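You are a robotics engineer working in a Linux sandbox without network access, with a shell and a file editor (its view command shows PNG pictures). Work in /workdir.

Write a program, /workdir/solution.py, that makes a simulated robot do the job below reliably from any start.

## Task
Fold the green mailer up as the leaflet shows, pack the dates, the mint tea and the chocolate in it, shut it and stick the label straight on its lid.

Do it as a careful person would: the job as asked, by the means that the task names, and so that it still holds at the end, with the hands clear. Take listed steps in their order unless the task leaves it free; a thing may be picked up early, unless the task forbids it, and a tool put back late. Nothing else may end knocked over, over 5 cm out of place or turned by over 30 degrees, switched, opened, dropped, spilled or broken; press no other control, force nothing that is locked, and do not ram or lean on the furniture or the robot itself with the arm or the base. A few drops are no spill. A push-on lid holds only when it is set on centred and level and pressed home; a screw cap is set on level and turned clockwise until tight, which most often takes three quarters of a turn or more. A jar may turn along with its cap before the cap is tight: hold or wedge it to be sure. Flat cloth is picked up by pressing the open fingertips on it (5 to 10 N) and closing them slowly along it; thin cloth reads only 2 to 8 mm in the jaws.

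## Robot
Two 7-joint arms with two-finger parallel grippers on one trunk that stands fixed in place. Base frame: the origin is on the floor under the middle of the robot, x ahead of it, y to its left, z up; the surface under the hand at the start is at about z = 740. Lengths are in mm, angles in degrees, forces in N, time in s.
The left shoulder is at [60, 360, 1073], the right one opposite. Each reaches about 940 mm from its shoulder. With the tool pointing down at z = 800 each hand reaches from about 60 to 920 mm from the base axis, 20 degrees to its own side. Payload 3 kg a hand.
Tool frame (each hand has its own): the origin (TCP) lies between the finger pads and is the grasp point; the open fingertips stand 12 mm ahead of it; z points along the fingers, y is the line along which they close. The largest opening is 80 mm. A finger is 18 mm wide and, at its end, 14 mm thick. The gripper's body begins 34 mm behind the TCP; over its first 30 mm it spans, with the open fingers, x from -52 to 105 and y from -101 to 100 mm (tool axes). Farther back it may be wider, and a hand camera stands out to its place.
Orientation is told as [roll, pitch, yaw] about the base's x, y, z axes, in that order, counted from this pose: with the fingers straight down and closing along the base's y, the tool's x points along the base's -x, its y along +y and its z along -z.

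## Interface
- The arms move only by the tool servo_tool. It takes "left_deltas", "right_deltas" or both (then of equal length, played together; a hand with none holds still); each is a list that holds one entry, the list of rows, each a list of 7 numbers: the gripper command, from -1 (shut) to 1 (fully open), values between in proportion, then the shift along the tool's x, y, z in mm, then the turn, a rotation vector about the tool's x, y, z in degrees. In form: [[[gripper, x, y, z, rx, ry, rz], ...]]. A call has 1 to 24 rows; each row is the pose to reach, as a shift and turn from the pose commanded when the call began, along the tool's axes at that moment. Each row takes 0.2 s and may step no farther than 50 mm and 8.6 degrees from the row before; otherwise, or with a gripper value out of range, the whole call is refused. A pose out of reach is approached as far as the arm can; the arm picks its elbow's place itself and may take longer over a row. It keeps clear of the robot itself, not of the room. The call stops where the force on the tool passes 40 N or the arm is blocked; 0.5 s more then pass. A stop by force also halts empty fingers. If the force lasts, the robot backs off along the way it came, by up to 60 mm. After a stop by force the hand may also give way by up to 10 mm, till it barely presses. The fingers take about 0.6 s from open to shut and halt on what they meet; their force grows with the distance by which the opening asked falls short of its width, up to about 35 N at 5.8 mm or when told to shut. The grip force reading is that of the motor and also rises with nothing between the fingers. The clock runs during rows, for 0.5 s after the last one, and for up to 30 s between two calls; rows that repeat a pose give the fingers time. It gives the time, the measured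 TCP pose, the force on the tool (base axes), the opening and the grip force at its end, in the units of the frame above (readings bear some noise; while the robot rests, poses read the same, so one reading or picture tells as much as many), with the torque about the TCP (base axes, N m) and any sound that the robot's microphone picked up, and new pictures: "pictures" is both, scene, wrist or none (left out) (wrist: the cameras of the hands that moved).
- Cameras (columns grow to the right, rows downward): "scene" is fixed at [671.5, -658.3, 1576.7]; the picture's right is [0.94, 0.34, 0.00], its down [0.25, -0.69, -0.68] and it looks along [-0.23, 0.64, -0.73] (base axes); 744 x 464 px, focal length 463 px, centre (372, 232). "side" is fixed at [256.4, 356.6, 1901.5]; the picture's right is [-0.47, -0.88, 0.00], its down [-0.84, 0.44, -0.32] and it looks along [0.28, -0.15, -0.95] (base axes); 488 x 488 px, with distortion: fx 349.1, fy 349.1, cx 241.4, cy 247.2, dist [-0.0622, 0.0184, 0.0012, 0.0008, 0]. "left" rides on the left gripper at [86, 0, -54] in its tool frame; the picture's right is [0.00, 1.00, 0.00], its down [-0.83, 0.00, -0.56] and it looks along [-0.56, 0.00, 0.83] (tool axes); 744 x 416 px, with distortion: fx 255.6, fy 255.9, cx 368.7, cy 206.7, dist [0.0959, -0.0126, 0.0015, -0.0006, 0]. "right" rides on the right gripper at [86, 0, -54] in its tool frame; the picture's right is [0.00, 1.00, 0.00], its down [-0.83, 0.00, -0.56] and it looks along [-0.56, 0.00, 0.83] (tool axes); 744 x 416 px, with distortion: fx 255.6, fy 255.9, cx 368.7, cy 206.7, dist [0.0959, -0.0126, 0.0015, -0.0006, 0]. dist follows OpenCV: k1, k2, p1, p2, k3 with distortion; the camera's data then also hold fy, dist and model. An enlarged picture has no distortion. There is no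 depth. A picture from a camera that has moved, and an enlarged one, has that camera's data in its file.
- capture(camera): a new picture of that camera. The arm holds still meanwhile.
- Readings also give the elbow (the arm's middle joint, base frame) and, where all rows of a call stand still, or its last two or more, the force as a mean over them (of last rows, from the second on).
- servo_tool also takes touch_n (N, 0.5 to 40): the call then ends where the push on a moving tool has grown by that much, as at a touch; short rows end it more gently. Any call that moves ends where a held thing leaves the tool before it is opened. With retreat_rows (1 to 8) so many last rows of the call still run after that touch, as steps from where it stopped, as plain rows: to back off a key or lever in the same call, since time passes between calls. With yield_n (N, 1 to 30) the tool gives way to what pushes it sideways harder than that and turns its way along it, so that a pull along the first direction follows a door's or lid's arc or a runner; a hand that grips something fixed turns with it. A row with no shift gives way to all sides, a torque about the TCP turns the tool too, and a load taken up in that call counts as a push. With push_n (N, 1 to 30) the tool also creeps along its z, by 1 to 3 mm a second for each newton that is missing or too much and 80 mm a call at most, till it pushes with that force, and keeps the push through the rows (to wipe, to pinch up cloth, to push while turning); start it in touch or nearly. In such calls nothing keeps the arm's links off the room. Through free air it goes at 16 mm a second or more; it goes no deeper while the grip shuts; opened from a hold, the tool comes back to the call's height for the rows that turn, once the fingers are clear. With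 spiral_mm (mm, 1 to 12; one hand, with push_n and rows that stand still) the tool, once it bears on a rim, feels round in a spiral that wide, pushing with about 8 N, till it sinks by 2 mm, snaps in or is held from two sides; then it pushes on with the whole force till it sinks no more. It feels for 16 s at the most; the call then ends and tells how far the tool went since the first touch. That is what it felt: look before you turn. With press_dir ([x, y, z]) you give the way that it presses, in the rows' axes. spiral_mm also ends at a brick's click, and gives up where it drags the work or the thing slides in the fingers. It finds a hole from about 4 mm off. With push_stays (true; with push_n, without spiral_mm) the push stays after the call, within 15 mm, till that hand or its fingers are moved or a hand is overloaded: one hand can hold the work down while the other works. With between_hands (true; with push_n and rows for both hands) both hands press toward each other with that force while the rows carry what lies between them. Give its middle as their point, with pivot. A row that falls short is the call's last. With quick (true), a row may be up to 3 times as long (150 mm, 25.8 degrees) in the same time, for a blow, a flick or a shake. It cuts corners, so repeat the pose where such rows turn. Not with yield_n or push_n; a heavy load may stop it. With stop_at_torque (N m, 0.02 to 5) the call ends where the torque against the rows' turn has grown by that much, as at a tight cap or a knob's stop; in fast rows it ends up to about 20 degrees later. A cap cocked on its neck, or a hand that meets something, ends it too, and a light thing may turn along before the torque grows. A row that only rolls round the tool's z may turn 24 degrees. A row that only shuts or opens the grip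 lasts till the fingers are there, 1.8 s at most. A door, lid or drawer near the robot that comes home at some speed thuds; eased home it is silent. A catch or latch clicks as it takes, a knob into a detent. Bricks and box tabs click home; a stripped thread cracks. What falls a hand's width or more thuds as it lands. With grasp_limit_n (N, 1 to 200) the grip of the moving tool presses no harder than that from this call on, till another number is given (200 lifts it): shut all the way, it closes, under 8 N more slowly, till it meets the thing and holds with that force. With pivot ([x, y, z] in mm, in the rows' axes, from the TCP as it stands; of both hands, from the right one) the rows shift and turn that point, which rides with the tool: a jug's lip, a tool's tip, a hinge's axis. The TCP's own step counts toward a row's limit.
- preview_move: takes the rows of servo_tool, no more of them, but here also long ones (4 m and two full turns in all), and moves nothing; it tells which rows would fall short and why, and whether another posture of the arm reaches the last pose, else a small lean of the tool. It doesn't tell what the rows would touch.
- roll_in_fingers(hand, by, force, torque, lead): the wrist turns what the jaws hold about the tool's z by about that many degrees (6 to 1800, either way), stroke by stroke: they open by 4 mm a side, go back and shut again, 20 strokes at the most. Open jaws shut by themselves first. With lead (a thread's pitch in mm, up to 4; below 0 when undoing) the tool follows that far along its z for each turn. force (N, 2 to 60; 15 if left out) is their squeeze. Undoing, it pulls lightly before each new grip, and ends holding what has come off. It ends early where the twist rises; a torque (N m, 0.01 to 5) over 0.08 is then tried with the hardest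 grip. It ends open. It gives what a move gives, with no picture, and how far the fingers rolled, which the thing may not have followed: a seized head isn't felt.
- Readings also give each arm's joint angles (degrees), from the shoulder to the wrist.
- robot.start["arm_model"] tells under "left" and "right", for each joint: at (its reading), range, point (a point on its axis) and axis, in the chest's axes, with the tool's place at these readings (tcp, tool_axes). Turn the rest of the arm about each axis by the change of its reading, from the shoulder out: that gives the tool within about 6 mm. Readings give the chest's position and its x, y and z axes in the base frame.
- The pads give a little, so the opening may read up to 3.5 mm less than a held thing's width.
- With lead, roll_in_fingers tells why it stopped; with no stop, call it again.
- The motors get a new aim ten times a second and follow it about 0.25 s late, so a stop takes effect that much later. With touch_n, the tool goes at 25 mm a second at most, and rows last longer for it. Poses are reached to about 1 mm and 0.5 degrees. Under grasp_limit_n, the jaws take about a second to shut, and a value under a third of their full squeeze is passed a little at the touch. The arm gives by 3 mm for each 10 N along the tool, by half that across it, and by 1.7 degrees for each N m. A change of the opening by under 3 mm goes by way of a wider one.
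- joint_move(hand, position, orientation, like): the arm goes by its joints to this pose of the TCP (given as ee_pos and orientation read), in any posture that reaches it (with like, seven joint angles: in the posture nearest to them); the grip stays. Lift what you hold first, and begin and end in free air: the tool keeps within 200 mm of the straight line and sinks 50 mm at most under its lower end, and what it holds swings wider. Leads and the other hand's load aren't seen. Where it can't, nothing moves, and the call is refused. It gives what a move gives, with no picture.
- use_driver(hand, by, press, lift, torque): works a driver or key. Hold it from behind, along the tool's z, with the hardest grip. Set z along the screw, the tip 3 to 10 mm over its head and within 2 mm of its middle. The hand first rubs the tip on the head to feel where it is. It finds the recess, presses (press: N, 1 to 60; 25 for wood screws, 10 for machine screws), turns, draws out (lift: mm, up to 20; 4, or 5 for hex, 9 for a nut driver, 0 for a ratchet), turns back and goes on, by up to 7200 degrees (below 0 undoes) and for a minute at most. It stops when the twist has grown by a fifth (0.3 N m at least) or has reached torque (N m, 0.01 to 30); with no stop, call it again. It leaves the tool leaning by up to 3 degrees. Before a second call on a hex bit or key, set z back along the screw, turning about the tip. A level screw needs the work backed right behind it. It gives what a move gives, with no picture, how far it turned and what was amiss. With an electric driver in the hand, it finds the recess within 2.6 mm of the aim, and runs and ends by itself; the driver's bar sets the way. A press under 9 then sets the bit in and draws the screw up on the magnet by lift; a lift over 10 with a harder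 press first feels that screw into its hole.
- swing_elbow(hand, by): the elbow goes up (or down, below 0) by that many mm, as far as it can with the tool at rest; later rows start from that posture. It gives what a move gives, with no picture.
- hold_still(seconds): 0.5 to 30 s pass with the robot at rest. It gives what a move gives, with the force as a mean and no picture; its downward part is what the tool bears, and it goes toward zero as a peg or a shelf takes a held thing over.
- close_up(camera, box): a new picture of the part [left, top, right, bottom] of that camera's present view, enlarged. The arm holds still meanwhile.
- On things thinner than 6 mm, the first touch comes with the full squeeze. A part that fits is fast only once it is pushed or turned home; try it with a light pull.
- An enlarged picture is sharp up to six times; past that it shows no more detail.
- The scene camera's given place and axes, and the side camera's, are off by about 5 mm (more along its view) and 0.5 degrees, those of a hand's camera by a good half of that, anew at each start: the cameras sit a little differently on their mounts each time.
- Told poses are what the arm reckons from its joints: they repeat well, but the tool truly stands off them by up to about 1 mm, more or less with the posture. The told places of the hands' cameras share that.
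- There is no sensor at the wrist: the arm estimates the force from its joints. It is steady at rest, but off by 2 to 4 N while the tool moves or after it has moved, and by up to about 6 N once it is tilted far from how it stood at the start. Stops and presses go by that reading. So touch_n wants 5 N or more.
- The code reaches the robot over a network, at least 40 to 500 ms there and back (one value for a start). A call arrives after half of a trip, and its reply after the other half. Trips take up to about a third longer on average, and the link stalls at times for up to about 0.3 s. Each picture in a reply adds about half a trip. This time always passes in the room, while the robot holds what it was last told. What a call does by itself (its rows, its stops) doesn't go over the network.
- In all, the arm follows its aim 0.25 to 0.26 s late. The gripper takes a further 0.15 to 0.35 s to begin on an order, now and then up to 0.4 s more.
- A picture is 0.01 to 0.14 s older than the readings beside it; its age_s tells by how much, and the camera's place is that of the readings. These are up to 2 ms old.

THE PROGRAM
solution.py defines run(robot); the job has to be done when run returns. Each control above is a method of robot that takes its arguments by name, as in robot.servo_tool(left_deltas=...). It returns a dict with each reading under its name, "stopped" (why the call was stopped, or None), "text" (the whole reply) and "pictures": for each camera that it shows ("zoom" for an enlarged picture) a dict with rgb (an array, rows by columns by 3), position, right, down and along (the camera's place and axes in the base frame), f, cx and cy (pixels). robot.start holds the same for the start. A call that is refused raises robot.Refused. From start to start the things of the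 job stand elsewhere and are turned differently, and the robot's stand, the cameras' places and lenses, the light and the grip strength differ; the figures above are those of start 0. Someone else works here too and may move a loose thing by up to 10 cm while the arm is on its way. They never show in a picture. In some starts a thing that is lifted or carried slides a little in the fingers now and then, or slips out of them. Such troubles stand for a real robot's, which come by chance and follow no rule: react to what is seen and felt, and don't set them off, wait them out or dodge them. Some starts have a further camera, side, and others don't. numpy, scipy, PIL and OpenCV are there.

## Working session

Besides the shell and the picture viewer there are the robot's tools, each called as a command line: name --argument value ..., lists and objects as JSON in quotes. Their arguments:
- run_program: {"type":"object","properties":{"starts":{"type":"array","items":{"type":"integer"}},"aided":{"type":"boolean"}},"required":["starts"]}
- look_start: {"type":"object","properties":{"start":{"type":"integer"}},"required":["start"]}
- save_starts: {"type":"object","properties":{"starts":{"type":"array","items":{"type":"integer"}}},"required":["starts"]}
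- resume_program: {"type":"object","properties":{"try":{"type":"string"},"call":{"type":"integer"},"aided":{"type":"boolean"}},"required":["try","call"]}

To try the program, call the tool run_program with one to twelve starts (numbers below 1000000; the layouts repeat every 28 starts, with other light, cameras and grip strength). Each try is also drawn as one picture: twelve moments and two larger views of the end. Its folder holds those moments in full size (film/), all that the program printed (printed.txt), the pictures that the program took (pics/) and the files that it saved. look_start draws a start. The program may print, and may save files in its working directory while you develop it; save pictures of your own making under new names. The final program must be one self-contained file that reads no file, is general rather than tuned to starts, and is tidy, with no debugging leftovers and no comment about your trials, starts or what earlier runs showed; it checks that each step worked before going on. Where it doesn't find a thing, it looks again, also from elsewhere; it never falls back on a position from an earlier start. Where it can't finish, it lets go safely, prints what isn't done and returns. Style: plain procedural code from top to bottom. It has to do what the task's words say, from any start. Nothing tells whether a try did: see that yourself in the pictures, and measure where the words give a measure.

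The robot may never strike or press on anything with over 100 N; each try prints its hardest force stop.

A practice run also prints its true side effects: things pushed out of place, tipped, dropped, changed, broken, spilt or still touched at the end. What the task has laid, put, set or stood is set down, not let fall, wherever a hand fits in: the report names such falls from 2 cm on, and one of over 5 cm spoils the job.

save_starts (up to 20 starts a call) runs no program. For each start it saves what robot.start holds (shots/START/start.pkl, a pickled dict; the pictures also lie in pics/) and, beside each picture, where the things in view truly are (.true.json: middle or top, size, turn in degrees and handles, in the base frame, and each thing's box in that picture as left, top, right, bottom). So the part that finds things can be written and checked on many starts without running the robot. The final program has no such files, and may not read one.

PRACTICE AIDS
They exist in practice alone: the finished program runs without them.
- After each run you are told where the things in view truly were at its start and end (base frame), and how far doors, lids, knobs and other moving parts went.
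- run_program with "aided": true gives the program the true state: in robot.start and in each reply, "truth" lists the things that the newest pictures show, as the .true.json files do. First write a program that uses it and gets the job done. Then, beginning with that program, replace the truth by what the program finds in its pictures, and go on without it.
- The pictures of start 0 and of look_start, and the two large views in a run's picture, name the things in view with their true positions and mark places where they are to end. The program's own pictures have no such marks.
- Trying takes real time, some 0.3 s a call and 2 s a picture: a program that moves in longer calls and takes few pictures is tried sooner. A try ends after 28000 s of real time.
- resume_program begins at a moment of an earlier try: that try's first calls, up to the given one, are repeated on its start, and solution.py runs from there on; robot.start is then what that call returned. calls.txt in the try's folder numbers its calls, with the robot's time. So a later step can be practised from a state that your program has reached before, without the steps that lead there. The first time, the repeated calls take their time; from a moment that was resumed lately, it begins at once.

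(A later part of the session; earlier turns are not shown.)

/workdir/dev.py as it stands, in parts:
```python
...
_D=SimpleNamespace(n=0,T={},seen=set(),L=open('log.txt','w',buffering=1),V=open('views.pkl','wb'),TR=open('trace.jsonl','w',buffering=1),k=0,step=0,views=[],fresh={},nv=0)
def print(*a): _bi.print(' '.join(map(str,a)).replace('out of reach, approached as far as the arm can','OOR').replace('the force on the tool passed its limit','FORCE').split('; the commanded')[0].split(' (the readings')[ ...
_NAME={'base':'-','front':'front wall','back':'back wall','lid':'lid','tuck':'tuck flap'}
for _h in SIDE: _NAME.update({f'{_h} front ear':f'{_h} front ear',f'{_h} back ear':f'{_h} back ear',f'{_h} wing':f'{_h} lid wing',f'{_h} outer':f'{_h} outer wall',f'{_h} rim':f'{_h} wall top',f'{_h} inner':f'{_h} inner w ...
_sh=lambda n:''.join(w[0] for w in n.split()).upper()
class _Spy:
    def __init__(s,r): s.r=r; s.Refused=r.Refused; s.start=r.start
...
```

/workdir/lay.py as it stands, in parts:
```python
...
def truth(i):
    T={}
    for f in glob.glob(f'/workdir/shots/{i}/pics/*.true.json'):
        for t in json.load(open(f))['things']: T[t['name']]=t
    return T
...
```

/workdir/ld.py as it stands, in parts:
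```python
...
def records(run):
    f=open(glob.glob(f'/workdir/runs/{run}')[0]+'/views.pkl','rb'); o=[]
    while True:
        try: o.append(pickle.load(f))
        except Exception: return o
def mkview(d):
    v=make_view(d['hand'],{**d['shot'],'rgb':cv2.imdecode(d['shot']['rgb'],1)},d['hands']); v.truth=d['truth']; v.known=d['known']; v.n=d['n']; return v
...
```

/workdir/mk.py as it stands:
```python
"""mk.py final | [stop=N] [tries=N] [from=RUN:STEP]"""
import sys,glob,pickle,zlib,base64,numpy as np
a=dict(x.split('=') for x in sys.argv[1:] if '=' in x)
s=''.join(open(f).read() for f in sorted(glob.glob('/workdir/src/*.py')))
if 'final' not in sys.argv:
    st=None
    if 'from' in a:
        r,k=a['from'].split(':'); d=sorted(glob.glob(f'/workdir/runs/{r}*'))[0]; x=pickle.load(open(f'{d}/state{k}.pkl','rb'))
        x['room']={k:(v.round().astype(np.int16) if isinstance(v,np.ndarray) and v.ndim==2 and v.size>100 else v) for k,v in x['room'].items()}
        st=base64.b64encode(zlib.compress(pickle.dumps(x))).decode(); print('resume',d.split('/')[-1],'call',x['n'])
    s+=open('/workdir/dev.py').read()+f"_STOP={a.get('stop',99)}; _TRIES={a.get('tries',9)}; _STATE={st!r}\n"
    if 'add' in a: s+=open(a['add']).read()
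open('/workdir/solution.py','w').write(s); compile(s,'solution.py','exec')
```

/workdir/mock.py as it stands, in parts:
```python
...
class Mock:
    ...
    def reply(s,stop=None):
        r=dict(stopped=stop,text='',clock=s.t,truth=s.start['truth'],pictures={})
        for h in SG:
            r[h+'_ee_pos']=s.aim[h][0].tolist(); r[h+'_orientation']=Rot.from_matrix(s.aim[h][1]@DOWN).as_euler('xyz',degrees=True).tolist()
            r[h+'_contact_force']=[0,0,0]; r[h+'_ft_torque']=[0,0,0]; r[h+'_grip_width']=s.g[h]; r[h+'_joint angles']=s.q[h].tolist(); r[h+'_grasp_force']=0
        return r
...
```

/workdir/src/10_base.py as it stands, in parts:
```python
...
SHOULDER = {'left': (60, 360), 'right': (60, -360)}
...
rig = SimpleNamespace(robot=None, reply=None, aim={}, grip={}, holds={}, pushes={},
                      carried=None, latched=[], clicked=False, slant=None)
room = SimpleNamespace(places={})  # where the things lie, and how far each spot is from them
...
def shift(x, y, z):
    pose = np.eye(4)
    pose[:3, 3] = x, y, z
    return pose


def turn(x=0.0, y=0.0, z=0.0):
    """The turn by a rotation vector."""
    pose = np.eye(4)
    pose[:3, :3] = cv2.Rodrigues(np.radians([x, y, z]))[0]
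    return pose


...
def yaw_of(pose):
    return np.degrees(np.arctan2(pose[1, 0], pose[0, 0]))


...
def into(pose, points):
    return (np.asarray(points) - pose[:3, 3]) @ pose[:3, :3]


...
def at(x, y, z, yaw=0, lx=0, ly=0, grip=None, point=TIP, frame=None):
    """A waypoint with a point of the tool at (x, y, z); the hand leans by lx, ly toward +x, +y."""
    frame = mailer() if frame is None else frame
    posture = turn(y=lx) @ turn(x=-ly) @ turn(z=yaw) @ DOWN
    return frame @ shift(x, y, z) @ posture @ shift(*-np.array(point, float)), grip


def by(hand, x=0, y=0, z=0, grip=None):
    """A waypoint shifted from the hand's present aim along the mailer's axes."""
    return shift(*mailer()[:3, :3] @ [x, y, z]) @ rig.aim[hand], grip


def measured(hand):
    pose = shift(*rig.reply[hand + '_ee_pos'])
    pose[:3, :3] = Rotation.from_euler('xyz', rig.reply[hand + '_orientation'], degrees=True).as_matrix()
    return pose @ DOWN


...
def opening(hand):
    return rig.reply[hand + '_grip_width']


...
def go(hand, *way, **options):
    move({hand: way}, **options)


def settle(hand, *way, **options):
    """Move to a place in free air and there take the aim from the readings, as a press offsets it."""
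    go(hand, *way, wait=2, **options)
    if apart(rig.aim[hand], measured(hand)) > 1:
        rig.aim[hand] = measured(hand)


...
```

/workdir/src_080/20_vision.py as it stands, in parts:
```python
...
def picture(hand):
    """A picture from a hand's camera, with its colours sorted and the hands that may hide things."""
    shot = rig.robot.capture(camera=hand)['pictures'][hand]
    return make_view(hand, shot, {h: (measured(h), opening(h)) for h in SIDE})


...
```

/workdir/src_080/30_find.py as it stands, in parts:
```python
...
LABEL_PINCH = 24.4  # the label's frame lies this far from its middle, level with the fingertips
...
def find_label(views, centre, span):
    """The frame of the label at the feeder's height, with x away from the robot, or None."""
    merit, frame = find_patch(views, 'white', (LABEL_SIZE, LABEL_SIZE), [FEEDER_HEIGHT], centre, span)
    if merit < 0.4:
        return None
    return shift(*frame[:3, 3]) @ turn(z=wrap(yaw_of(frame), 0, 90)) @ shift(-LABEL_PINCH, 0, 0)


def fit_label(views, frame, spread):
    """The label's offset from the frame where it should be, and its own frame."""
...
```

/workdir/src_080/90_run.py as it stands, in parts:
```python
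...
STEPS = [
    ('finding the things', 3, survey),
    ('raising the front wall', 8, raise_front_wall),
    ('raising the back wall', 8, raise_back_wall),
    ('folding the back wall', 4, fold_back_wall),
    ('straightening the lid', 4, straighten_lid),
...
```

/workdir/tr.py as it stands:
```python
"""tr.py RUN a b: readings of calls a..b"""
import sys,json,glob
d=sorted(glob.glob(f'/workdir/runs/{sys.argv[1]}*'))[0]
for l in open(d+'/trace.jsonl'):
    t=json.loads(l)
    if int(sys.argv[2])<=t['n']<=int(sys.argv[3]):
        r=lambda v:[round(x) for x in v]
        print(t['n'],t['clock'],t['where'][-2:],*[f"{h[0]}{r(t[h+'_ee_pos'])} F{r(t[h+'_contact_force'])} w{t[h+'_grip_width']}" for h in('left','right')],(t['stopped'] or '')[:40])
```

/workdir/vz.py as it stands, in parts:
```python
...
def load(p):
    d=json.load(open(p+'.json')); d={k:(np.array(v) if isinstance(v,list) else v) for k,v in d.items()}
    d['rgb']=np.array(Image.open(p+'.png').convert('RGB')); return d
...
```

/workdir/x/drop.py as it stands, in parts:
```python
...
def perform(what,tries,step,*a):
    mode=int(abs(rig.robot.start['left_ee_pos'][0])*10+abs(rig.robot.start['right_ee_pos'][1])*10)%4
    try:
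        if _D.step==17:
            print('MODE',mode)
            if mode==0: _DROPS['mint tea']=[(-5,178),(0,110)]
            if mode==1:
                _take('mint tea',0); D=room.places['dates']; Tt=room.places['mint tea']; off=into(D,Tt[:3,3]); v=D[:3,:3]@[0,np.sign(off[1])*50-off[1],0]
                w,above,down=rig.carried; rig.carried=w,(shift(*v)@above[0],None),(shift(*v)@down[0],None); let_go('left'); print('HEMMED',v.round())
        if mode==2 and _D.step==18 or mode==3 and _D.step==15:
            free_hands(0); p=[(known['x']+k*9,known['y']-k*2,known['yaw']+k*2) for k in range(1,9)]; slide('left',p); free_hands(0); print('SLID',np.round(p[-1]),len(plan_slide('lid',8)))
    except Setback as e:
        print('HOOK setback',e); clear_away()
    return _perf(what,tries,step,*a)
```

resume_program --try "080_start102614" --call 542 --aided true

```text
start 102614: the program ran to its end; ended at 1350 s after 44 calls; force stops 0; side effects: parcel label is still touched; picture: runs/082_start102614/film.png
truly, at the start (base frame, mm): green mailer middle [608.0, -91.0, 741.0], turned -107.0 degrees; dates middle [492.0, 386.0, 757.0], turned 58.0 degrees; green mailer inside top [612.0, -92.0, 743.0], turned -107.0 degrees; mint tea middle [564.0, 342.0, 757.0], turned 58.0 degrees; chocolate middle [636.0, 297.0, 757.0], turned 58.0 degrees; label middle [527.0, -460.0, 815.0], turned -69.0 degrees; beige work board middle [564.0, 342.0, 744.0], turned 58.0 degrees; green mailer right back ear middle [654.0, -234.0, 741.0], turned to 0.0 degrees (shut 90.0, open 0.0); green mailer right outer wall middle [567.0, -225.0, 741.0], turned to -0.0 degrees (shut 90.0, open 0.0); green mailer right wall top middle [555.0, -263.0, 741.0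], turned to 0.0 degrees (shut 90.0, open 0.0); green mailer right inner wall middle [543.0, -300.0, 741.0], turned to 0.0 degrees (shut 90.0, open 0.0); green mailer right lid wing middle [739.0, -256.0, 741.0], turned to 0.0 degrees (shut 90.0, open 0.0); label feeder middle [572.0, -443.0, 777.0], turned -69.0 degrees; green mailer right front ear middle [489.0, -183.0, 741.0], turned to -0.0 degrees (shut 90.0, open 0.0); green mailer back wall middle [693.0, -117.0, 741.0], turned to -0.0 degrees (shut 90.0, open 0.0); green mailer lid middle [775.0, -143.0, 741.0], turned to -0.0 degrees (shut 90.0, open 0.0)
truly, at the end (base frame, mm): green mailer middle [495.0, -39.0, 741.0], turned -93.0 degrees; label middle [465.0, -234.0, 910.0], turned -49.0 degrees; green mailer right wall top middle [490.0, -139.0, 814.0], turned to 94.7 degrees (shut 90.0, open 0.0); green mailer left wall top middle [500.0, 61.0, 815.0], turned to 86.1 degrees (shut 90.0, open 0.0); green mailer right outer wall middle [490.0, -142.0, 778.0], turned to 89.6 degrees (shut 90.0, open 0.0); green mailer left outer wall middle [500.0, 65.0, 778.0], turned to 89.6 degrees (shut 90.0, open 0.0); green mailer right front ear middle [458.0, -137.0, 778.0], turned to 89.4 degrees (shut 90.0, open 0.0); green mailer left front ear middle [468.0, 63.0, 778.0], turned to 89.4 degrees (shut 90.0, open 0.0); green mailer right lid wing middle [494.0, -128.0, 786.0], turned to 95.3 degrees (shut 90.0, open 0.0); green mailer left lid wing middle [504.0, 51.0, 785.0], turned to 93.2 degrees (shut 90.0, open 0.0); green mailer right inner wall middle [490.0, -135.0, 778.0], turned to 84.7 degrees (shut 90.0, open 0.0); green mailer left inner wall middle [500.0, 57.0, 779.0], turned to 93.3 degrees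 (shut 90.0, open 0.0); green mailer lid middle [497.0, -39.0, 812.0], turned to 92.6 degrees (shut 90.0, open 0.0); green mailer tuck flap middle [447.0, -36.0, 777.0], turned to 86.8 degrees (shut 90.0, open 0.0); green mailer front wall middle [440.0, -36.0, 778.0], turned to 84.9 degrees (shut 90.0, open 0.0); green mailer back wall middle [546.0, -41.0, 778.0], turned to 90.0 degrees (shut 90.0, open 0.0)
truly, parts that move: green mailer right back ear turns from 90 (shut) to 0 (open) degrees: 0 at the start, 0 to 0 on the way, 0 at the end; green mailer right outer wall turns from 90 (shut) to 0 (open) degrees: -0 at the start, -0 to 89.6 on the way, 89.6 at the end; green mailer right wall top turns from 90 (shut) to 0 (open) degrees: 0 at the start, 0 to 94.7 on the way, 94.7 at the end; green mailer right inner wall turns from 90 (shut) to 0 (open) degrees: 0 at the start, 0 to 84.7 on the way, 84.7 at the end; green mailer right lid wing turns from 90 (shut) to 0 (open) degrees: 0 at the start, 0 to 95.3 on the way, 95.3 at the end; green mailer right front ear turns from 90 (shut) to 0 (open) degrees: -0 at the start, -0 to 89.4 on the way, 89.4 at the end; green mailer back wall turns from 90 (shut) to 0 (open) degrees: -0 at the start, -0 to 90.3 on the way, 90 at the end; green mailer lid turns from 90 (shut) to 0 (open) degrees: -0 at the start, -0 to 92.6 on the way, 92.6 at the end
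```

```bash
cd /workdir; cut -c1-220 runs/082_start102614/log.txt
```

```text
#22 [542] t=1278 sticking the label on
  label v0 [2.8, -12.6, 0.2, 1.1, -3.8, -0.3] ('err', [-8.2, -15.6, -7.4], np.float64(4.6))
  ![557] ['stick_label:1548'] ["right hand OOR: row 1 (row 1: the arm can't take that pose from this posture; short by 0.0 mm and 4.0 degrees)"]
  T F=85 B=90 L=93 T=87 LBE=90 LW=93 LO=90 LR=86 LI=93 RW=95 RO=90 RR=95 RI=85
#23 [561] t=1324 pressing the label down
  [563] v2 q.89(291) (496,-38,-3) err(1.3,0.6,0.0) L=86/93 RI=90/85
Setback in pressing the label down: the label is not where it should be
  T LFE=89 RFE=89
  [574] v6 q.90(258) (496,-38,-3) err(1.0,0.6,-0.0) L=87/93 RI=90/85
  [576] v8 q.90(256) (496,-38,-3) err(1.0,0.5,-0.0) L=87/93 RI=90/85
Setback in pressing the label down: the label is not where it should be
GAVE UP
END t= 1349.7
```

```bash
cd /workdir && python3 tr.py 082_start102614 543 561 | cut -c1-150; python3 - <<'E'
exec(open('/workdir/ld.py').read())
import os
R=records('082_start102614'); V={i:d for k,i,d in R if k=='view'}
v=mkview(V[0]); print(v.truth.get('label'))
print(sorted(os.listdir('runs/082_start102614/film')))
E
```

```text
543 1279.6 ['stick_label:1536'] l[574, 41, 921] F[-2, -1, -1] w79.5 r[508, -505, 908] F[0, 2, 1] w4.4 
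544 1285.2 ['stick_label:1539'] l[574, 41, 921] F[0, 1, 0] w79.5 r[498, -85, 885] F[1, 0, 0] w4.4 
545 1286.2 ['stick_label:1539'] l[574, 41, 921] F[-1, 1, 0] w79.5 r[498, -85, 886] F[0, 0, 0] w4.4 
547 1292.4 ['stick_label:1544'] l[574, 41, 921] F[-2, 0, 0] w79.5 r[481, -73, 856] F[0, 0, 2] w4.4 
548 1293.7 ['stick_label:1544'] l[574, 41, 921] F[-2, 1, -2] w79.5 r[479, -73, 852] F[2, 1, 1] w4.4 
549 1297.7 ['stick_label:1545'] l[529, -40, 854] F[0, 2, 8] w1.9 r[479, -73, 850] F[2, -2, -6] w4.4 
550 1299.3 ['stick_label:1546'] l[531, -40, 842] F[-4, 6, 18] w1.9 r[478, -75, 846] F[4, -6, -16] w4.4 
551 1300.8 ['keep_pushing:240', 'bear_down:235'] l[531, -40, 841] F[-4, 5, 21] w1.9 r[478, -76, 845] F[5, -7, -18] w4.4 
552 1302.0 ['keep_pushing:240', 'bear_down:235'] l[531, -40, 840] F[-5, 6, 19] w1.9 r[478, -76, 845] F[6, -6, -18] w4.4 
553 1303.2 ['keep_pushing:240', 'bear_down:235'] l[531, -40, 839] F[-4, 8, 21] w1.9 r[478, -76, 844] F[4, -7, -18] w4.4 
554 1304.5 ['keep_pushing:240', 'bear_down:235'] l[531, -40, 838] F[-3, 7, 22] w1.9 r[478, -76, 844] F[6, -8, -20] w4.4 
555 1305.7 ['keep_pushing:240', 'bear_down:235'] l[531, -40, 837] F[-4, 6, 21] w1.9 r[478, -76, 844] F[5, -7, -21] w4.8 
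556 1307.5 ['stick_label:1547', 'keep_pushing:241'] l[530, -38, 842] F[-2, 5, 11] w1.9 r[479, -75, 848] F[3, -7, -12] w4.8 
557 1310.6 ['stick_label:1548'] l[529, -40, 835] F[-1, 3, 8] w1.9 r[479, -77, 844] F[3, -2, -8] w14.8 
558 1314.8 ['stick_label:1549'] l[529, -40, 830] F[-2, 0, 10] w1.5 r[470, -104, 852] F[2, 0, 0] w14.4 
559 1319.2 ['stick_label:1550', 'park:769'] l[529, -41, 830] F[-3, 1, 11] w1.5 r[463, -237, 930] F[1, -1, 0] w79.9 
560 1323.9 ['stick_label:1551', 'park:769'] l[483, 160, 910] F[3, 0, 0] w79.5 r[463, -237, 930] F[0, -1, 0] w79.9 
{'name': 'label', 'centre': [521.0, -53.0, 862.0], 'size': [70.0, 70.0, 0.0], 'yaw': -98.0, 'tilt': 46, 'foot_top_z': [834.0, 890.0]}
['00_1276s.png', '01_1276s.png', '02_1324s.png', '03_1324s.png', '04_1327s.png', '05_1327s.png', '06_1342s.png', '07_1342s.png', '08_1350s.png', '09_1350s.png', '10_1350s.png', '11_1350s.png']
```

View /workdir/runs/082_start102614/film.png

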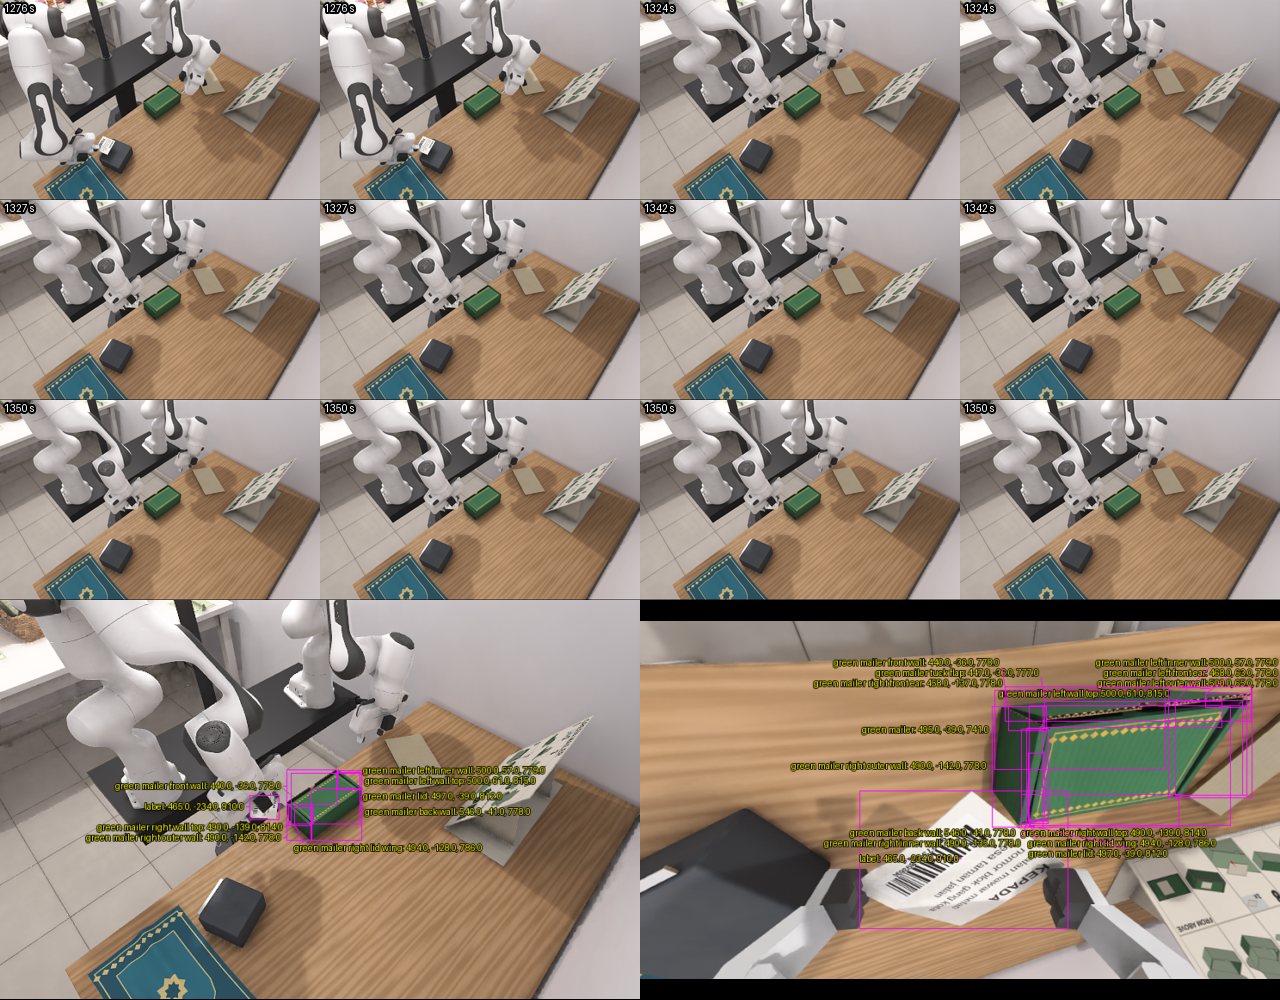

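```bash
cd /workdir && python3 - <<'E'
import pickle
for s in (2,18,6,16,14,12): print(s,pickle.load(open(f'/workdir/shots/{s}/start.pkl','rb'))['left_ee_pos'])
E
cat > x/lb2.py <<'E'
def _lab(tag):
    picture('right'); t=_D.fresh.get('label')
    if not t: rig.robot.capture(camera='scene'); t=_D.fresh.get('label')
    p=into(measured('right'),t['centre'])
    print('  LAB',tag,'w',opening('right'),rig.reply['right_grasp_force'],'F',rig.reply['right_contact_force'],p.round(0).tolist(),t['centre'],t['tilt'],t['yaw'],t.get('foot_top_z'))
def _pinch(attempt):
    def reach(back, z, grip, lx=-55):
        return at(-back, 0, z, -90, lx=lx, grip=grip, frame=frame @ shift(0, -LABEL_PINCH, 0) @ turn(z=rig.slant))
    frame = room.places['label']
    settle('right', at(40, 0, 130, lx=15, grip=80, frame=shift(*frame[:3, 3])))
    views = [picture('right')]
    frame = find_label(views, frame[:2, 3], 130)
    frame = fit_label(views, frame, (10, 10, 1, 0.01, 0.01, 10))[1]
    x, y = frame[:2, 3] - SHOULDER['right']
    rig.slant = np.clip(np.degrees(np.arctan2(y, x)) + 25 - yaw_of(frame), 45, 55)
    settle('right', at(-20, -60, 120, 0, ly=-35, grip=24, frame=shift(*frame[:3, 3])), reach(45, 55, 24), step=25)
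    frame = fit_label(views + [picture('right')], frame, (5, 5, 1, 0.01, 0.01, 3))[1]
    go('right', reach(35, 3, 24), step=13)
    go('right', reach(0, 1, 24), step=5); _lab(f'V{_D.var}')
    for w in _VAR[_D.var]:
        if isinstance(w,dict): go('right',by('right',grip=0),wait=6,**w)
        else: go('right',reach(*w),step=2,wait=3)
        _lab(w)
_VAR=[[(0,1,14),(0,12,14),(0,30,14),(0,30,0),(5,85,0)],
      [(0,1,10),(0,1,6),(0,10,6),(0,25,6),(0,25,0),(5,85,0)],
      [(0,1,0),(0,10,0),(0,25,0),(5,85,0)],
      [dict(grasp_limit_n=4),(0,10,0),(0,25,0),(5,85,0),dict(grasp_limit_n=200)]]
STEPS[1:]=[('pinch',1,_pinch)]
_run2=run
def run(robot):
    _D.var=_KEY.get(round(robot.start['left_ee_pos'][0]*10),0); _run2(robot)
E
python3 - <<'E'
import pickle
open('/workdir/x/lb2.py','a').write('_KEY='+repr({round(pickle.load(open(f'/workdir/shots/{s}/start.pkl','rb'))['left_ee_pos'][0]*10):i for i,s in enumerate((2,18,6,16))})+'\n')
E
python3 mk.py add=x/lb2.py
```

```text
2 [457.0, 372.1, 1018.4]
18 [391.7, 380.8, 1030.8]
6 [485.2, 326.9, 1013.7]
16 [647.9, 244.3, 1017.4]
14 [554.9, 314.7, 994.4]
12 [591.3, 257.8, 1074.8]
```

run_program --starts '[2,18,6,16]' --aided true

```text
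start 2: the program ran to its end; ended at 56 s after 32 calls; force stops 0; side effects: none; picture: runs/083_start2/film.png
truly, at the start (base frame, mm): green mailer middle [564.0, 95.0, 741.0], turned -60.0 degrees; dates middle [707.0, 394.0, 757.0], turned -106.0 degrees; green mailer inside top [568.0, 97.0, 743.0], turned -60.0 degrees; mint tea middle [626.0, 418.0, 757.0], turned -106.0 degrees; chocolate middle [544.0, 443.0, 757.0], turned -106.0 degrees; label middle [609.0, -311.0, 815.0], turned -73.0 degrees; green mailer right front ear middle [551.0, -55.0, 741.0], turned to -0.0 degrees (shut 90.0, open 0.0); green mailer right outer wall middle [634.0, -26.0, 741.0], turned to -0.0 degrees (shut 90.0, open 0.0); green mailer front wall middle [488.0, 51.0, 741.0], turned to -0.0 degrees (shut 90.0, open 0.0); green mailer right wall top middle [654.0, -61.0, 741.0], turned to 0.0 degrees (shut 90.0, open 0.0); green mailer right inner wall middle [674.0, -95.0, 741.0], turned to 0.0 degrees (shut 90.0, open 0.0); green mailer right back ear middle [701.0, 32.0, 741.0], turned to 0.0 degrees (shut 90.0, open 0.0); green mailer left inner wall middle [455.0, 284.0, 741.0], turned to 0.0 degrees (shut 90.0, open 0.0); green mailer back wall middle [641.0, 139.0, 741.0], turned to -0.0 degrees (shut 90.0, open 0.0); green mailer left wall top middle [475.0, 251.0, 741.0], turned to 0.0 degrees (shut 90.0, open 0.0); green mailer left front ear middle [428.0, 158.0, 741.0], turned to -0.0 degrees (shut 90.0, open 0.0)
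truly, at the end (base frame, mm): green mailer middle [564.0, 95.0, 741.0], turned -60.0 degrees; dates middle [707.0, 394.0, 757.0], turned -106.0 degrees; green mailer inside top [568.0, 97.0, 743.0], turned -60.0 degrees; mint tea middle [626.0, 418.0, 757.0], turned -106.0 degrees; chocolate middle [544.0, 443.0, 757.0], turned -106.0 degrees; label middle [609.0, -311.0, 815.0], turned -73.0 degrees; label feeder middle [655.0, -297.0, 777.0], turned -73.0 degrees; green mailer left outer wall middle [494.0, 216.0, 741.0], turned to -0.0 degrees (shut 90.0, open 0.0); green mailer left wall top middle [475.0, 251.0, 741.0], turned to 0.0 degrees (shut 90.0, open 0.0); green mailer left back ear middle [578.0, 244.0, 741.0], turned to 0.0 degrees (shut 90.0, open 0.0); green mailer left front ear middle [428.0, 158.0, 741.0], turned to -0.0 degrees (shut 90.0, open 0.0); green mailer left inner wall middle [455.0, 284.0, 741.0], turned to 0.0 degrees (shut 90.0, open 0.0); green mailer back wall middle [641.0, 139.0, 741.0], turned to -0.0 degrees (shut 90.0, open 0.0); green mailer front wall middle [488.0, 51.0, 741.0], turned to -0.0 degrees (shut 90.0, open 0.0); green mailer left lid wing middle [655.0, 284.0, 741.0], turned to 0.0 degrees (shut 90.0, open 0.0); prayer mat middle [670.0, -545.0, 742.0], its own corners [[492.0, -427.0, 741.0], [492.0, -666.0, 741.0], [849.0, -669.0, 741.0], [849.0, -421.0, 741.0]], 100% lying open
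truly, parts that move: green mailer right front ear turns from 90 (shut) to 0 (open) degrees: -0 at the start, -0 to -0 on the way, -0 at the end; green mailer right outer wall turns from 90 (shut) to 0 (open) degrees: -0 at the start, -0 to -0 on the way, -0 at the end; green mailer front wall turns from 90 (shut) to 0 (open) degrees: -0 at the start, -0 to -0 on the way, -0 at the end; green mailer right wall top turns from 90 (shut) to 0 (open) degrees: 0 at the start, 0 to 0 on the way, 0 at the end; green mailer right inner wall turns from 90 (shut) to 0 (open) degrees: 0 at the start, 0 to 0 on the way, 0 at the end; green mailer right back ear turns from 90 (shut) to 0 (open) degrees: 0 at the start, 0 to 0 on the way, 0 at the end; green mailer left inner wall turns from 90 (shut) to 0 (open) degrees: 0 at the start, 0 to 0 on the way, 0 at the end; green mailer back wall turns from 90 (shut) to 0 (open) degrees: -0 at the start, -0 to -0 on the way, -0 at the end

start 18: the program ran to its end; ended at 58 s after 34 calls; force stops 0; side effects: none; picture: runs/083_start18/film.png
truly, at the start (base frame, mm): green mailer middle [475.0, 122.0, 741.0], turned -63.0 degrees; dates middle [484.0, 504.0, 757.0], turned 66.0 degrees; green mailer inside top [479.0, 124.0, 743.0], turned -63.0 degrees; mint tea middle [562.0, 469.0, 757.0], turned 66.0 degrees; chocolate middle [639.0, 434.0, 757.0], turned 66.0 degrees; label middle [528.0, -293.0, 815.0], turned -127.0 degrees; green mailer right back ear middle [608.0, 53.0, 741.0], turned to 0.0 degrees (shut 90.0, open 0.0); green mailer right outer wall middle [539.0, -2.0, 741.0], turned to -0.0 degrees (shut 90.0, open 0.0); green mailer right wall top middle [558.0, -38.0, 741.0],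 turned to 0.0 degrees (shut 90.0, open 0.0); green mailer left inner wall middle [374.0, 316.0, 741.0], turned to 0.0 degrees (shut 90.0, open 0.0); green mailer right lid wing middle [684.0, 96.0, 741.0], turned to 0.0 degrees (shut 90.0, open 0.0); green mailer right inner wall middle [576.0, -72.0, 741.0], turned to 0.0 degrees (shut 90.0, open 0.0); green mailer left wall top middle [392.0, 282.0, 741.0], turned to -0.0 degrees (shut 90.0, open 0.0); green mailer back wall middle [553.0, 163.0, 741.0], turned to -0.0 degrees (shut 90.0, open 0.0); green mailer left outer wall middle [411.0, 247.0, 741.0], turned to -0.0 degrees (shut 90.0, open 0.0); green mailer right front ear middle [455.0, -27.0, 741.0], turned to -0.0 degrees (shut 90.0, open 0.0)
truly, at the end (base frame, mm): green mailer middle [475.0, 122.0, 741.0], turned -63.0 degrees; dates middle [484.0, 504.0, 757.0], turned 66.0 degrees; green mailer inside top [479.0, 124.0, 743.0], turned -63.0 degrees; mint tea middle [562.0, 469.0, 757.0], turned 66.0 degrees; chocolate middle [639.0, 434.0, 757.0], turned 66.0 degrees; label middle [528.0, -293.0, 815.0], turned -127.0 degrees; label feeder middle [566.0, -322.0, 777.0], turned -127.0 degrees; green mailer left outer wall middle [411.0, 247.0, 741.0], turned to -0.0 degrees (shut 90.0, open 0.0); green mailer left wall top middle [392.0, 282.0, 741.0], turned to -0.0 degrees (shut 90.0, open 0.0); green mailer left back ear middle [495.0, 271.0, 741.0], turned to 0.0 degrees (shut 90.0, open 0.0); green mailer left front ear middle [342.0, 191.0, 741.0], turned to -0.0 degrees (shut 90.0, open 0.0); green mailer left inner wall middle [374.0, 316.0, 741.0], turned to 0.0 degrees (shut 90.0, open 0.0); green mailer back wall middle [553.0, 163.0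, 741.0], turned to -0.0 degrees (shut 90.0, open 0.0); green mailer front wall middle [397.0, 82.0, 741.0], turned to -0.0 degrees (shut 90.0, open 0.0); green mailer left lid wing middle [574.0, 308.0, 741.0], turned to 0.0 degrees (shut 90.0, open 0.0); green mailer lid middle [630.0, 202.0, 741.0], turned to -0.0 degrees (shut 90.0, open 0.0)
truly, parts that move: green mailer right back ear turns from 90 (shut) to 0 (open) degrees: 0 at the start, 0 to 0 on the way, 0 at the end; green mailer right outer wall turns from 90 (shut) to 0 (open) degrees: -0 at the start, -0 to -0 on the way, -0 at the end; green mailer right wall top turns from 90 (shut) to 0 (open) degrees: 0 at the start, 0 to 0 on the way, 0 at the end; green mailer left inner wall turns from 90 (shut) to 0 (open) degrees: 0 at the start, 0 to 0 on the way, 0 at the end; green mailer right lid wing turns from 90 (shut) to 0 (open) degrees: 0 at the start, 0 to 0 on the way, 0 at the end; green mailer right inner wall turns from 90 (shut) to 0 (open) degrees: 0 at the start, 0 to 0 on the way, 0 at the end; green mailer left wall top turns from 90 (shut) to 0 (open) degrees: -0 at the start, -0 to -0 on the way, -0 at the end; green mailer back wall turns from 90 (shut) to 0 (open) degrees: -0 at the start, -0 to -0 on the way, -0 at the end

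start 6: the program ran to its end; ended at 48 s after 30 calls; force stops 0; side effects: parcel label is still touched; picture: runs/083_start6/film.png
truly, at the start (base frame, mm): green mailer middle [390.0, 9.0, 741.0], turned -77.0 degrees; dates middle [599.0, 433.0, 757.0], turned -7.0 degrees; green mailer inside top [394.0, 10.0, 743.0], turned -77.0 degrees; mint tea middle [589.0, 349.0, 757.0], turned -7.0 degrees; chocolate middle [579.0, 265.0, 757.0], turned -7.0 degrees; label middle [490.0, -306.0, 815.0], turned -82.0 degrees; beige work board middle [589.0, 349.0, 744.0], turned -7.0 degrees; green mailer left lid wing middle [533.0, 164.0, 741.0], turned to 0.0 degrees (shut 90.0, open 0.0); green mailer left inner wall middle [342.0, 222.0, 741.0], turned to 0.0 degrees (shut 90.0, open 0.0); green mailer left back ear middle [447.0, 148.0, 741.0], turned to 0.0 degrees (shut 90.0, open 0.0); green mailer left wall top middle [350.0, 184.0, 741.0], turned to 0.0 degrees (shut 90.0, open 0.0); green mailer right outer wall middle [422.0, -127.0, 741.0], turned to -0.0 degrees (shut 90.0, open 0.0); green mailer left outer wall middle [359.0, 146.0, 741.0], turned to -0.0 degrees (shut 90.0, open 0.0); green mailer back wall middle [476.0, 29.0, 741.0], turned to -0.0 degrees (shut 90.0, open 0.0); green mailer right back ear middle [502.0, -91.0, 741.0], turned to 0.0 degrees (shut 90.0, open 0.0); green mailer front wall middle [305.0, -10.0, 741.0], turned to -0.0 degrees (shut 90.0, open 0.0)
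truly, at the end (base frame, mm): green mailer middle [390.0, 9.0, 741.0], turned -77.0 degrees; dates middle [599.0, 433.0, 757.0], turned -7.0 degrees; green mailer inside top [394.0, 10.0, 743.0], turned -77.0 degrees; mint tea middle [589.0, 349.0, 757.0], turned -7.0 degrees; chocolate middle [579.0, 265.0, 757.0], turned -7.0 degrees; label middle [484.0, -319.0, 877.0], turned -79.0 degrees; label feeder middle [537.0, -300.0, 777.0], turned -82.0 degrees; green mailer left back ear middle [447.0, 148.0, 741.0], turned to 0.0 degrees (shut 90.0, open 0.0); green mailer left outer wall middle [359.0, 146.0, 741.0], turned to -0.0 degrees (shut 90.0, open 0.0); green mailer left wall top middle [350.0, 184.0, 741.0], turned to 0.0 degrees (shut 90.0, open 0.0); green mailer right inner wall middle [439.0, -204.0, 741.0], turned to 0.0 degrees (shut 90.0, open 0.0); green mailer left lid wing middle [533.0, 164.0, 741.0], turned to 0.0 degrees (shut 90.0, open 0.0); green mailer left inner wall middle [342.0, 222.0, 741.0], turned to 0.0 degrees (shut 90.0, open 0.0); green mailer back wall middle [476.0, 29.0, 741.0], turned to -0.0 degrees (shut 90.0, open 0.0); green mailer right wall top middle [430.0, -166.0, 741.0], turned to 0.0 degrees (shut 90.0, open 0.0); green mailer left front ear middle [279.0, 109.0, 741.0], turned to -0.0 degrees (shut 90.0, open 0.0)
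truly, parts that move: green mailer left lid wing turns from 90 (shut) to 0 (open) degrees: 0 at the start, 0 to 0 on the way, 0 at the end; green mailer left inner wall turns from 90 (shut) to 0 (open) degrees: 0 at the start, 0 to 0 on the way, 0 at the end; green mailer left back ear turns from 90 (shut) to 0 (open) degrees: 0 at the start, 0 to 0 on the way, 0 at the end; green mailer left wall top turns from 90 (shut) to 0 (open) degrees: 0 at the start, 0 to 0 on the way, 0 at the end; green mailer right outer wall turns from 90 (shut) to 0 (open) degrees: -0 at the start, -0 to -0 on the way, -0 at the end; green mailer left outer wall turns from 90 (shut) to 0 (open) degrees: -0 at the start, -0 to -0 on the way, -0 at the end; green mailer back wall turns from 90 (shut) to 0 (open) degrees: -0 at the start, -0 to -0 on the way, -0 at the end; green mailer right back ear turns from 90 (shut) to 0 (open) degrees: 0 at the start, 0 to 0 on the way, 0 at the end

start 16: the program ran to its end; ended at 64 s after 32 calls; force stops 0; side effects: parcel label is still touched; picture: runs/083_start16/film.png
truly, at the start (base frame, mm): green mailer middle [602.0, -81.0, 741.0], turned -118.0 degrees; dates middle [564.0, 394.0, 757.0], turned 4.0 degrees; green mailer inside top [606.0, -83.0, 743.0], turned -118.0 degrees; mint tea middle [569.0, 310.0, 757.0], turned 4.0 degrees; chocolate middle [574.0, 225.0, 757.0], turned 4.0 degrees; label middle [571.0, -457.0, 815.0], turned -123.0 degrees; leaflet middle [822.0, 291.0, 873.0], turned -75.0 degrees; green mailer right back ear middle [622.0, -230.0, 741.0], turned to 0.0 degrees (shut 90.0, open 0.0); beige work board middle [569.0, 310.0, 744.0], turned 4.0 degrees; green mailer right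 outer wall middle [537.0, -205.0, 741.0], turned to -0.0 degrees (shut 90.0, open 0.0); green mailer right lid wing middle [701.0, -267.0, 741.0], turned to 0.0 degrees (shut 90.0, open 0.0); green mailer back wall middle [680.0, -122.0, 741.0], turned to -0.0 degrees (shut 90.0, open 0.0); green mailer right wall top middle [519.0, -241.0, 741.0], turned to 0.0 degrees (shut 90.0, open 0.0); green mailer left inner wall middle [703.0, 112.0, 741.0], turned to 0.0 degrees (shut 90.0, open 0.0); green mailer lid middle [757.0, -162.0, 741.0], turned to -0.0 degrees (shut 90.0, open 0.0); green mailer right inner wall middle [501.0, -275.0, 741.0], turned to 0.0 degrees (shut 90.0, open 0.0)
truly, at the end (base frame, mm): green mailer middle [602.0, -81.0, 741.0], turned -118.0 degrees; dates middle [564.0, 394.0, 757.0], turned 4.0 degrees; green mailer inside top [606.0, -83.0, 743.0], turned -118.0 degrees; mint tea middle [569.0, 310.0, 757.0], turned 4.0 degrees; chocolate middle [574.0, 225.0, 757.0], turned 4.0 degrees; label middle [559.0, -463.0, 876.0], turned -120.0 degrees; label feeder middle [611.0, -483.0, 777.0], turned -123.0 degrees; green mailer left front ear middle [582.0, 67.0, 741.0], turned to -0.0 degrees (shut 90.0, open 0.0); green mailer front wall middle [524.0, -41.0, 741.0], turned to -0.0 degrees (shut 90.0, open 0.0); green mailer right inner wall middle [501.0, -275.0, 741.0], turned to 0.0 degrees (shut 90.0, open 0.0); green mailer left outer wall middle [667.0, 43.0, 741.0], turned to -0.0 degrees (shut 90.0, open 0.0); green mailer left wall top middle [685.0, 78.0, 741.0], turned to 0.0 degrees (shut 90.0, open 0.0); green mailer left inner wall middle [703.0, 112.0, 741.0], turned to 0.0 degrees (shut 90.0, open 0.0); green mailer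 right wall top middle [519.0, -241.0, 741.0], turned to 0.0 degrees (shut 90.0, open 0.0); beige work board middle [569.0, 310.0, 744.0], turned 4.0 degrees; prayer mat middle [620.0, -695.0, 742.0], its own corners [[442.0, -577.0, 741.0], [442.0, -816.0, 741.0], [799.0, -819.0, 741.0], [799.0, -571.0, 741.0]], 100% lying open
truly, parts that move: green mailer right back ear turns from 90 (shut) to 0 (open) degrees: 0 at the start, 0 to 0 on the way, 0 at the end; green mailer right outer wall turns from 90 (shut) to 0 (open) degrees: -0 at the start, -0 to -0 on the way, -0 at the end; green mailer right lid wing turns from 90 (shut) to 0 (open) degrees: 0 at the start, 0 to 0 on the way, 0 at the end; green mailer back wall turns from 90 (shut) to 0 (open) degrees: -0 at the start, -0 to -0 on the way, -0 at the end; green mailer right wall top turns from 90 (shut) to 0 (open) degrees: 0 at the start, 0 to 0 on the way, 0 at the end; green mailer left inner wall turns from 90 (shut) to 0 (open) degrees: 0 at the start, 0 to 0 on the way, 0 at the end; green mailer lid turns from 90 (shut) to 0 (open) degrees: -0 at the start, -0 to -0 on the way, -0 at the end; green mailer right inner wall turns from 90 (shut) to 0 (open) degrees: 0 at the start, 0 to 0 on the way, 0 at the end
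```

```bash
cd /workdir; grep -h "LAB\|Setb\|!" runs/083_*/log.txt | sed 's/\.0//g;s/, /,/g' | cut -c1-170
```

```text
  LAB V3 w 23.8 0 F [-0.1,-3.8,0.5] [-3,18,41] [571,-457,815] 0 -123 [815,816]
  LAB {'grasp_limit_n': 4} w 3.2 20.5 F [-4.9,0.1,12.9] [-4,21,43] [572,-457,821] 0 -123 [815,827]
  LAB (0,10,0) w 0.4 43.2 F [-0.2,-2.9,0.4] [6,13,38] [562,-450,821] 52 -109 [782,859]
  LAB (0,25,0) w 0.4 42.8 F [-0.4,-2.2,0.6] [-5,13,46] [572,-460,831] 18 -123 [815,848]
  LAB (5,85,0) w 0.4 43.2 F [-1,-1.6,-0.7] [-5,-4,48] [559,-463,876] 42 -120 [845,908]
  LAB {'grasp_limit_n': 200} w 0.4 42.9 F [-0.7,-1.8,-0.4] [-5,-4,48] [559,-463,876] 42 -120 [845,908]
  LAB V1 w 24.2 0 F [1.9,-1.3,-1.5] [-6,17,41] [528,-293,815] 0 -127 [815,816]
  LAB (0,1,10) w 10.1 0.7 F [-0.7,-2.9,-1.2] [-6,21,42] [529,-293,818] 0 -127 [815,821]
  LAB (0,1,6) w 6.2 0 F [1.6,-0.8,-1.2] [-6,21,39] [528,-293,819] 1 -127 [815,824]
  LAB (0,10,6) w 6.2 0 F [1.6,-0.9,-1.6] [-7,18,43] [530,-293,823] 0 -127 [815,831]
  LAB (0,25,6) w 6.2 0 F [1.4,-1.6,-1.5] [-7,12,52] [534,-292,828] 0 -127 [815,842]
  LAB (0,25,0) w 0 28.8 F [-0.8,-1.7,2.5] [-8,13,54] [535,-292,829] 0 -127 [815,843]
  LAB (5,85,0) w 0 29.2 F [0.1,-1.3,-1.6] [-6,-48,94] [528,-293,815] 0 -127 [814,816]
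  LAB V0 w 23.9 0.2 F [-0.8,2.9,1.1] [0,19,42] [609,-311,815] 0 -73 [815,816]
  LAB (0,1,14) w 13.9 0.1 F [-1,3,1.2] [0,21,41] [609,-311,817] 0 -73 [815,818]
  LAB (0,12,14) w 13.9 0 F [-0.8,3.5,0.1] [1,16,44] [609,-310,822] 0 -73 [815,830]
  LAB (0,30,14) w 13.9 0 F [-0.5,3.5,0.5] [1,4,53] [609,-309,825] 0 -73 [815,836]
  LAB (0,30,0) w 0 33.7 F [-0.5,3.7,0.7] [1,5,53] [609,-309,826] 0 -73 [815,837]
  LAB (5,85,0) w 0 33.7 F [-2.1,3,1.3] [-0,-48,94] [609,-311,815] 0 -73 [815,816]
  LAB V2 w 24 0.1 F [-2,-3,5.3] [0,18,42] [490,-306,815] 0 -82 [815,816]
  LAB (0,1,0) w 1 39.7 F [-6.3,2,21.6] [0,18,42] [490,-304,823] 0 -82 [815,831]
  LAB (0,10,0) w 0.2 40.6 F [0.2,-2.2,1.5] [1,19,41] [489,-306,825] 0 -81 [815,834]
  LAB (0,25,0) w 0.2 40 F [0,-0.6,4.1] [-1,11,44] [490,-308,832] 19 -82 [815,849]
  LAB (5,85,0) w 0.2 39.8 F [1,-2.2,4] [-3,-5,47] [484,-319,877] 42 -79 [846,909]
```

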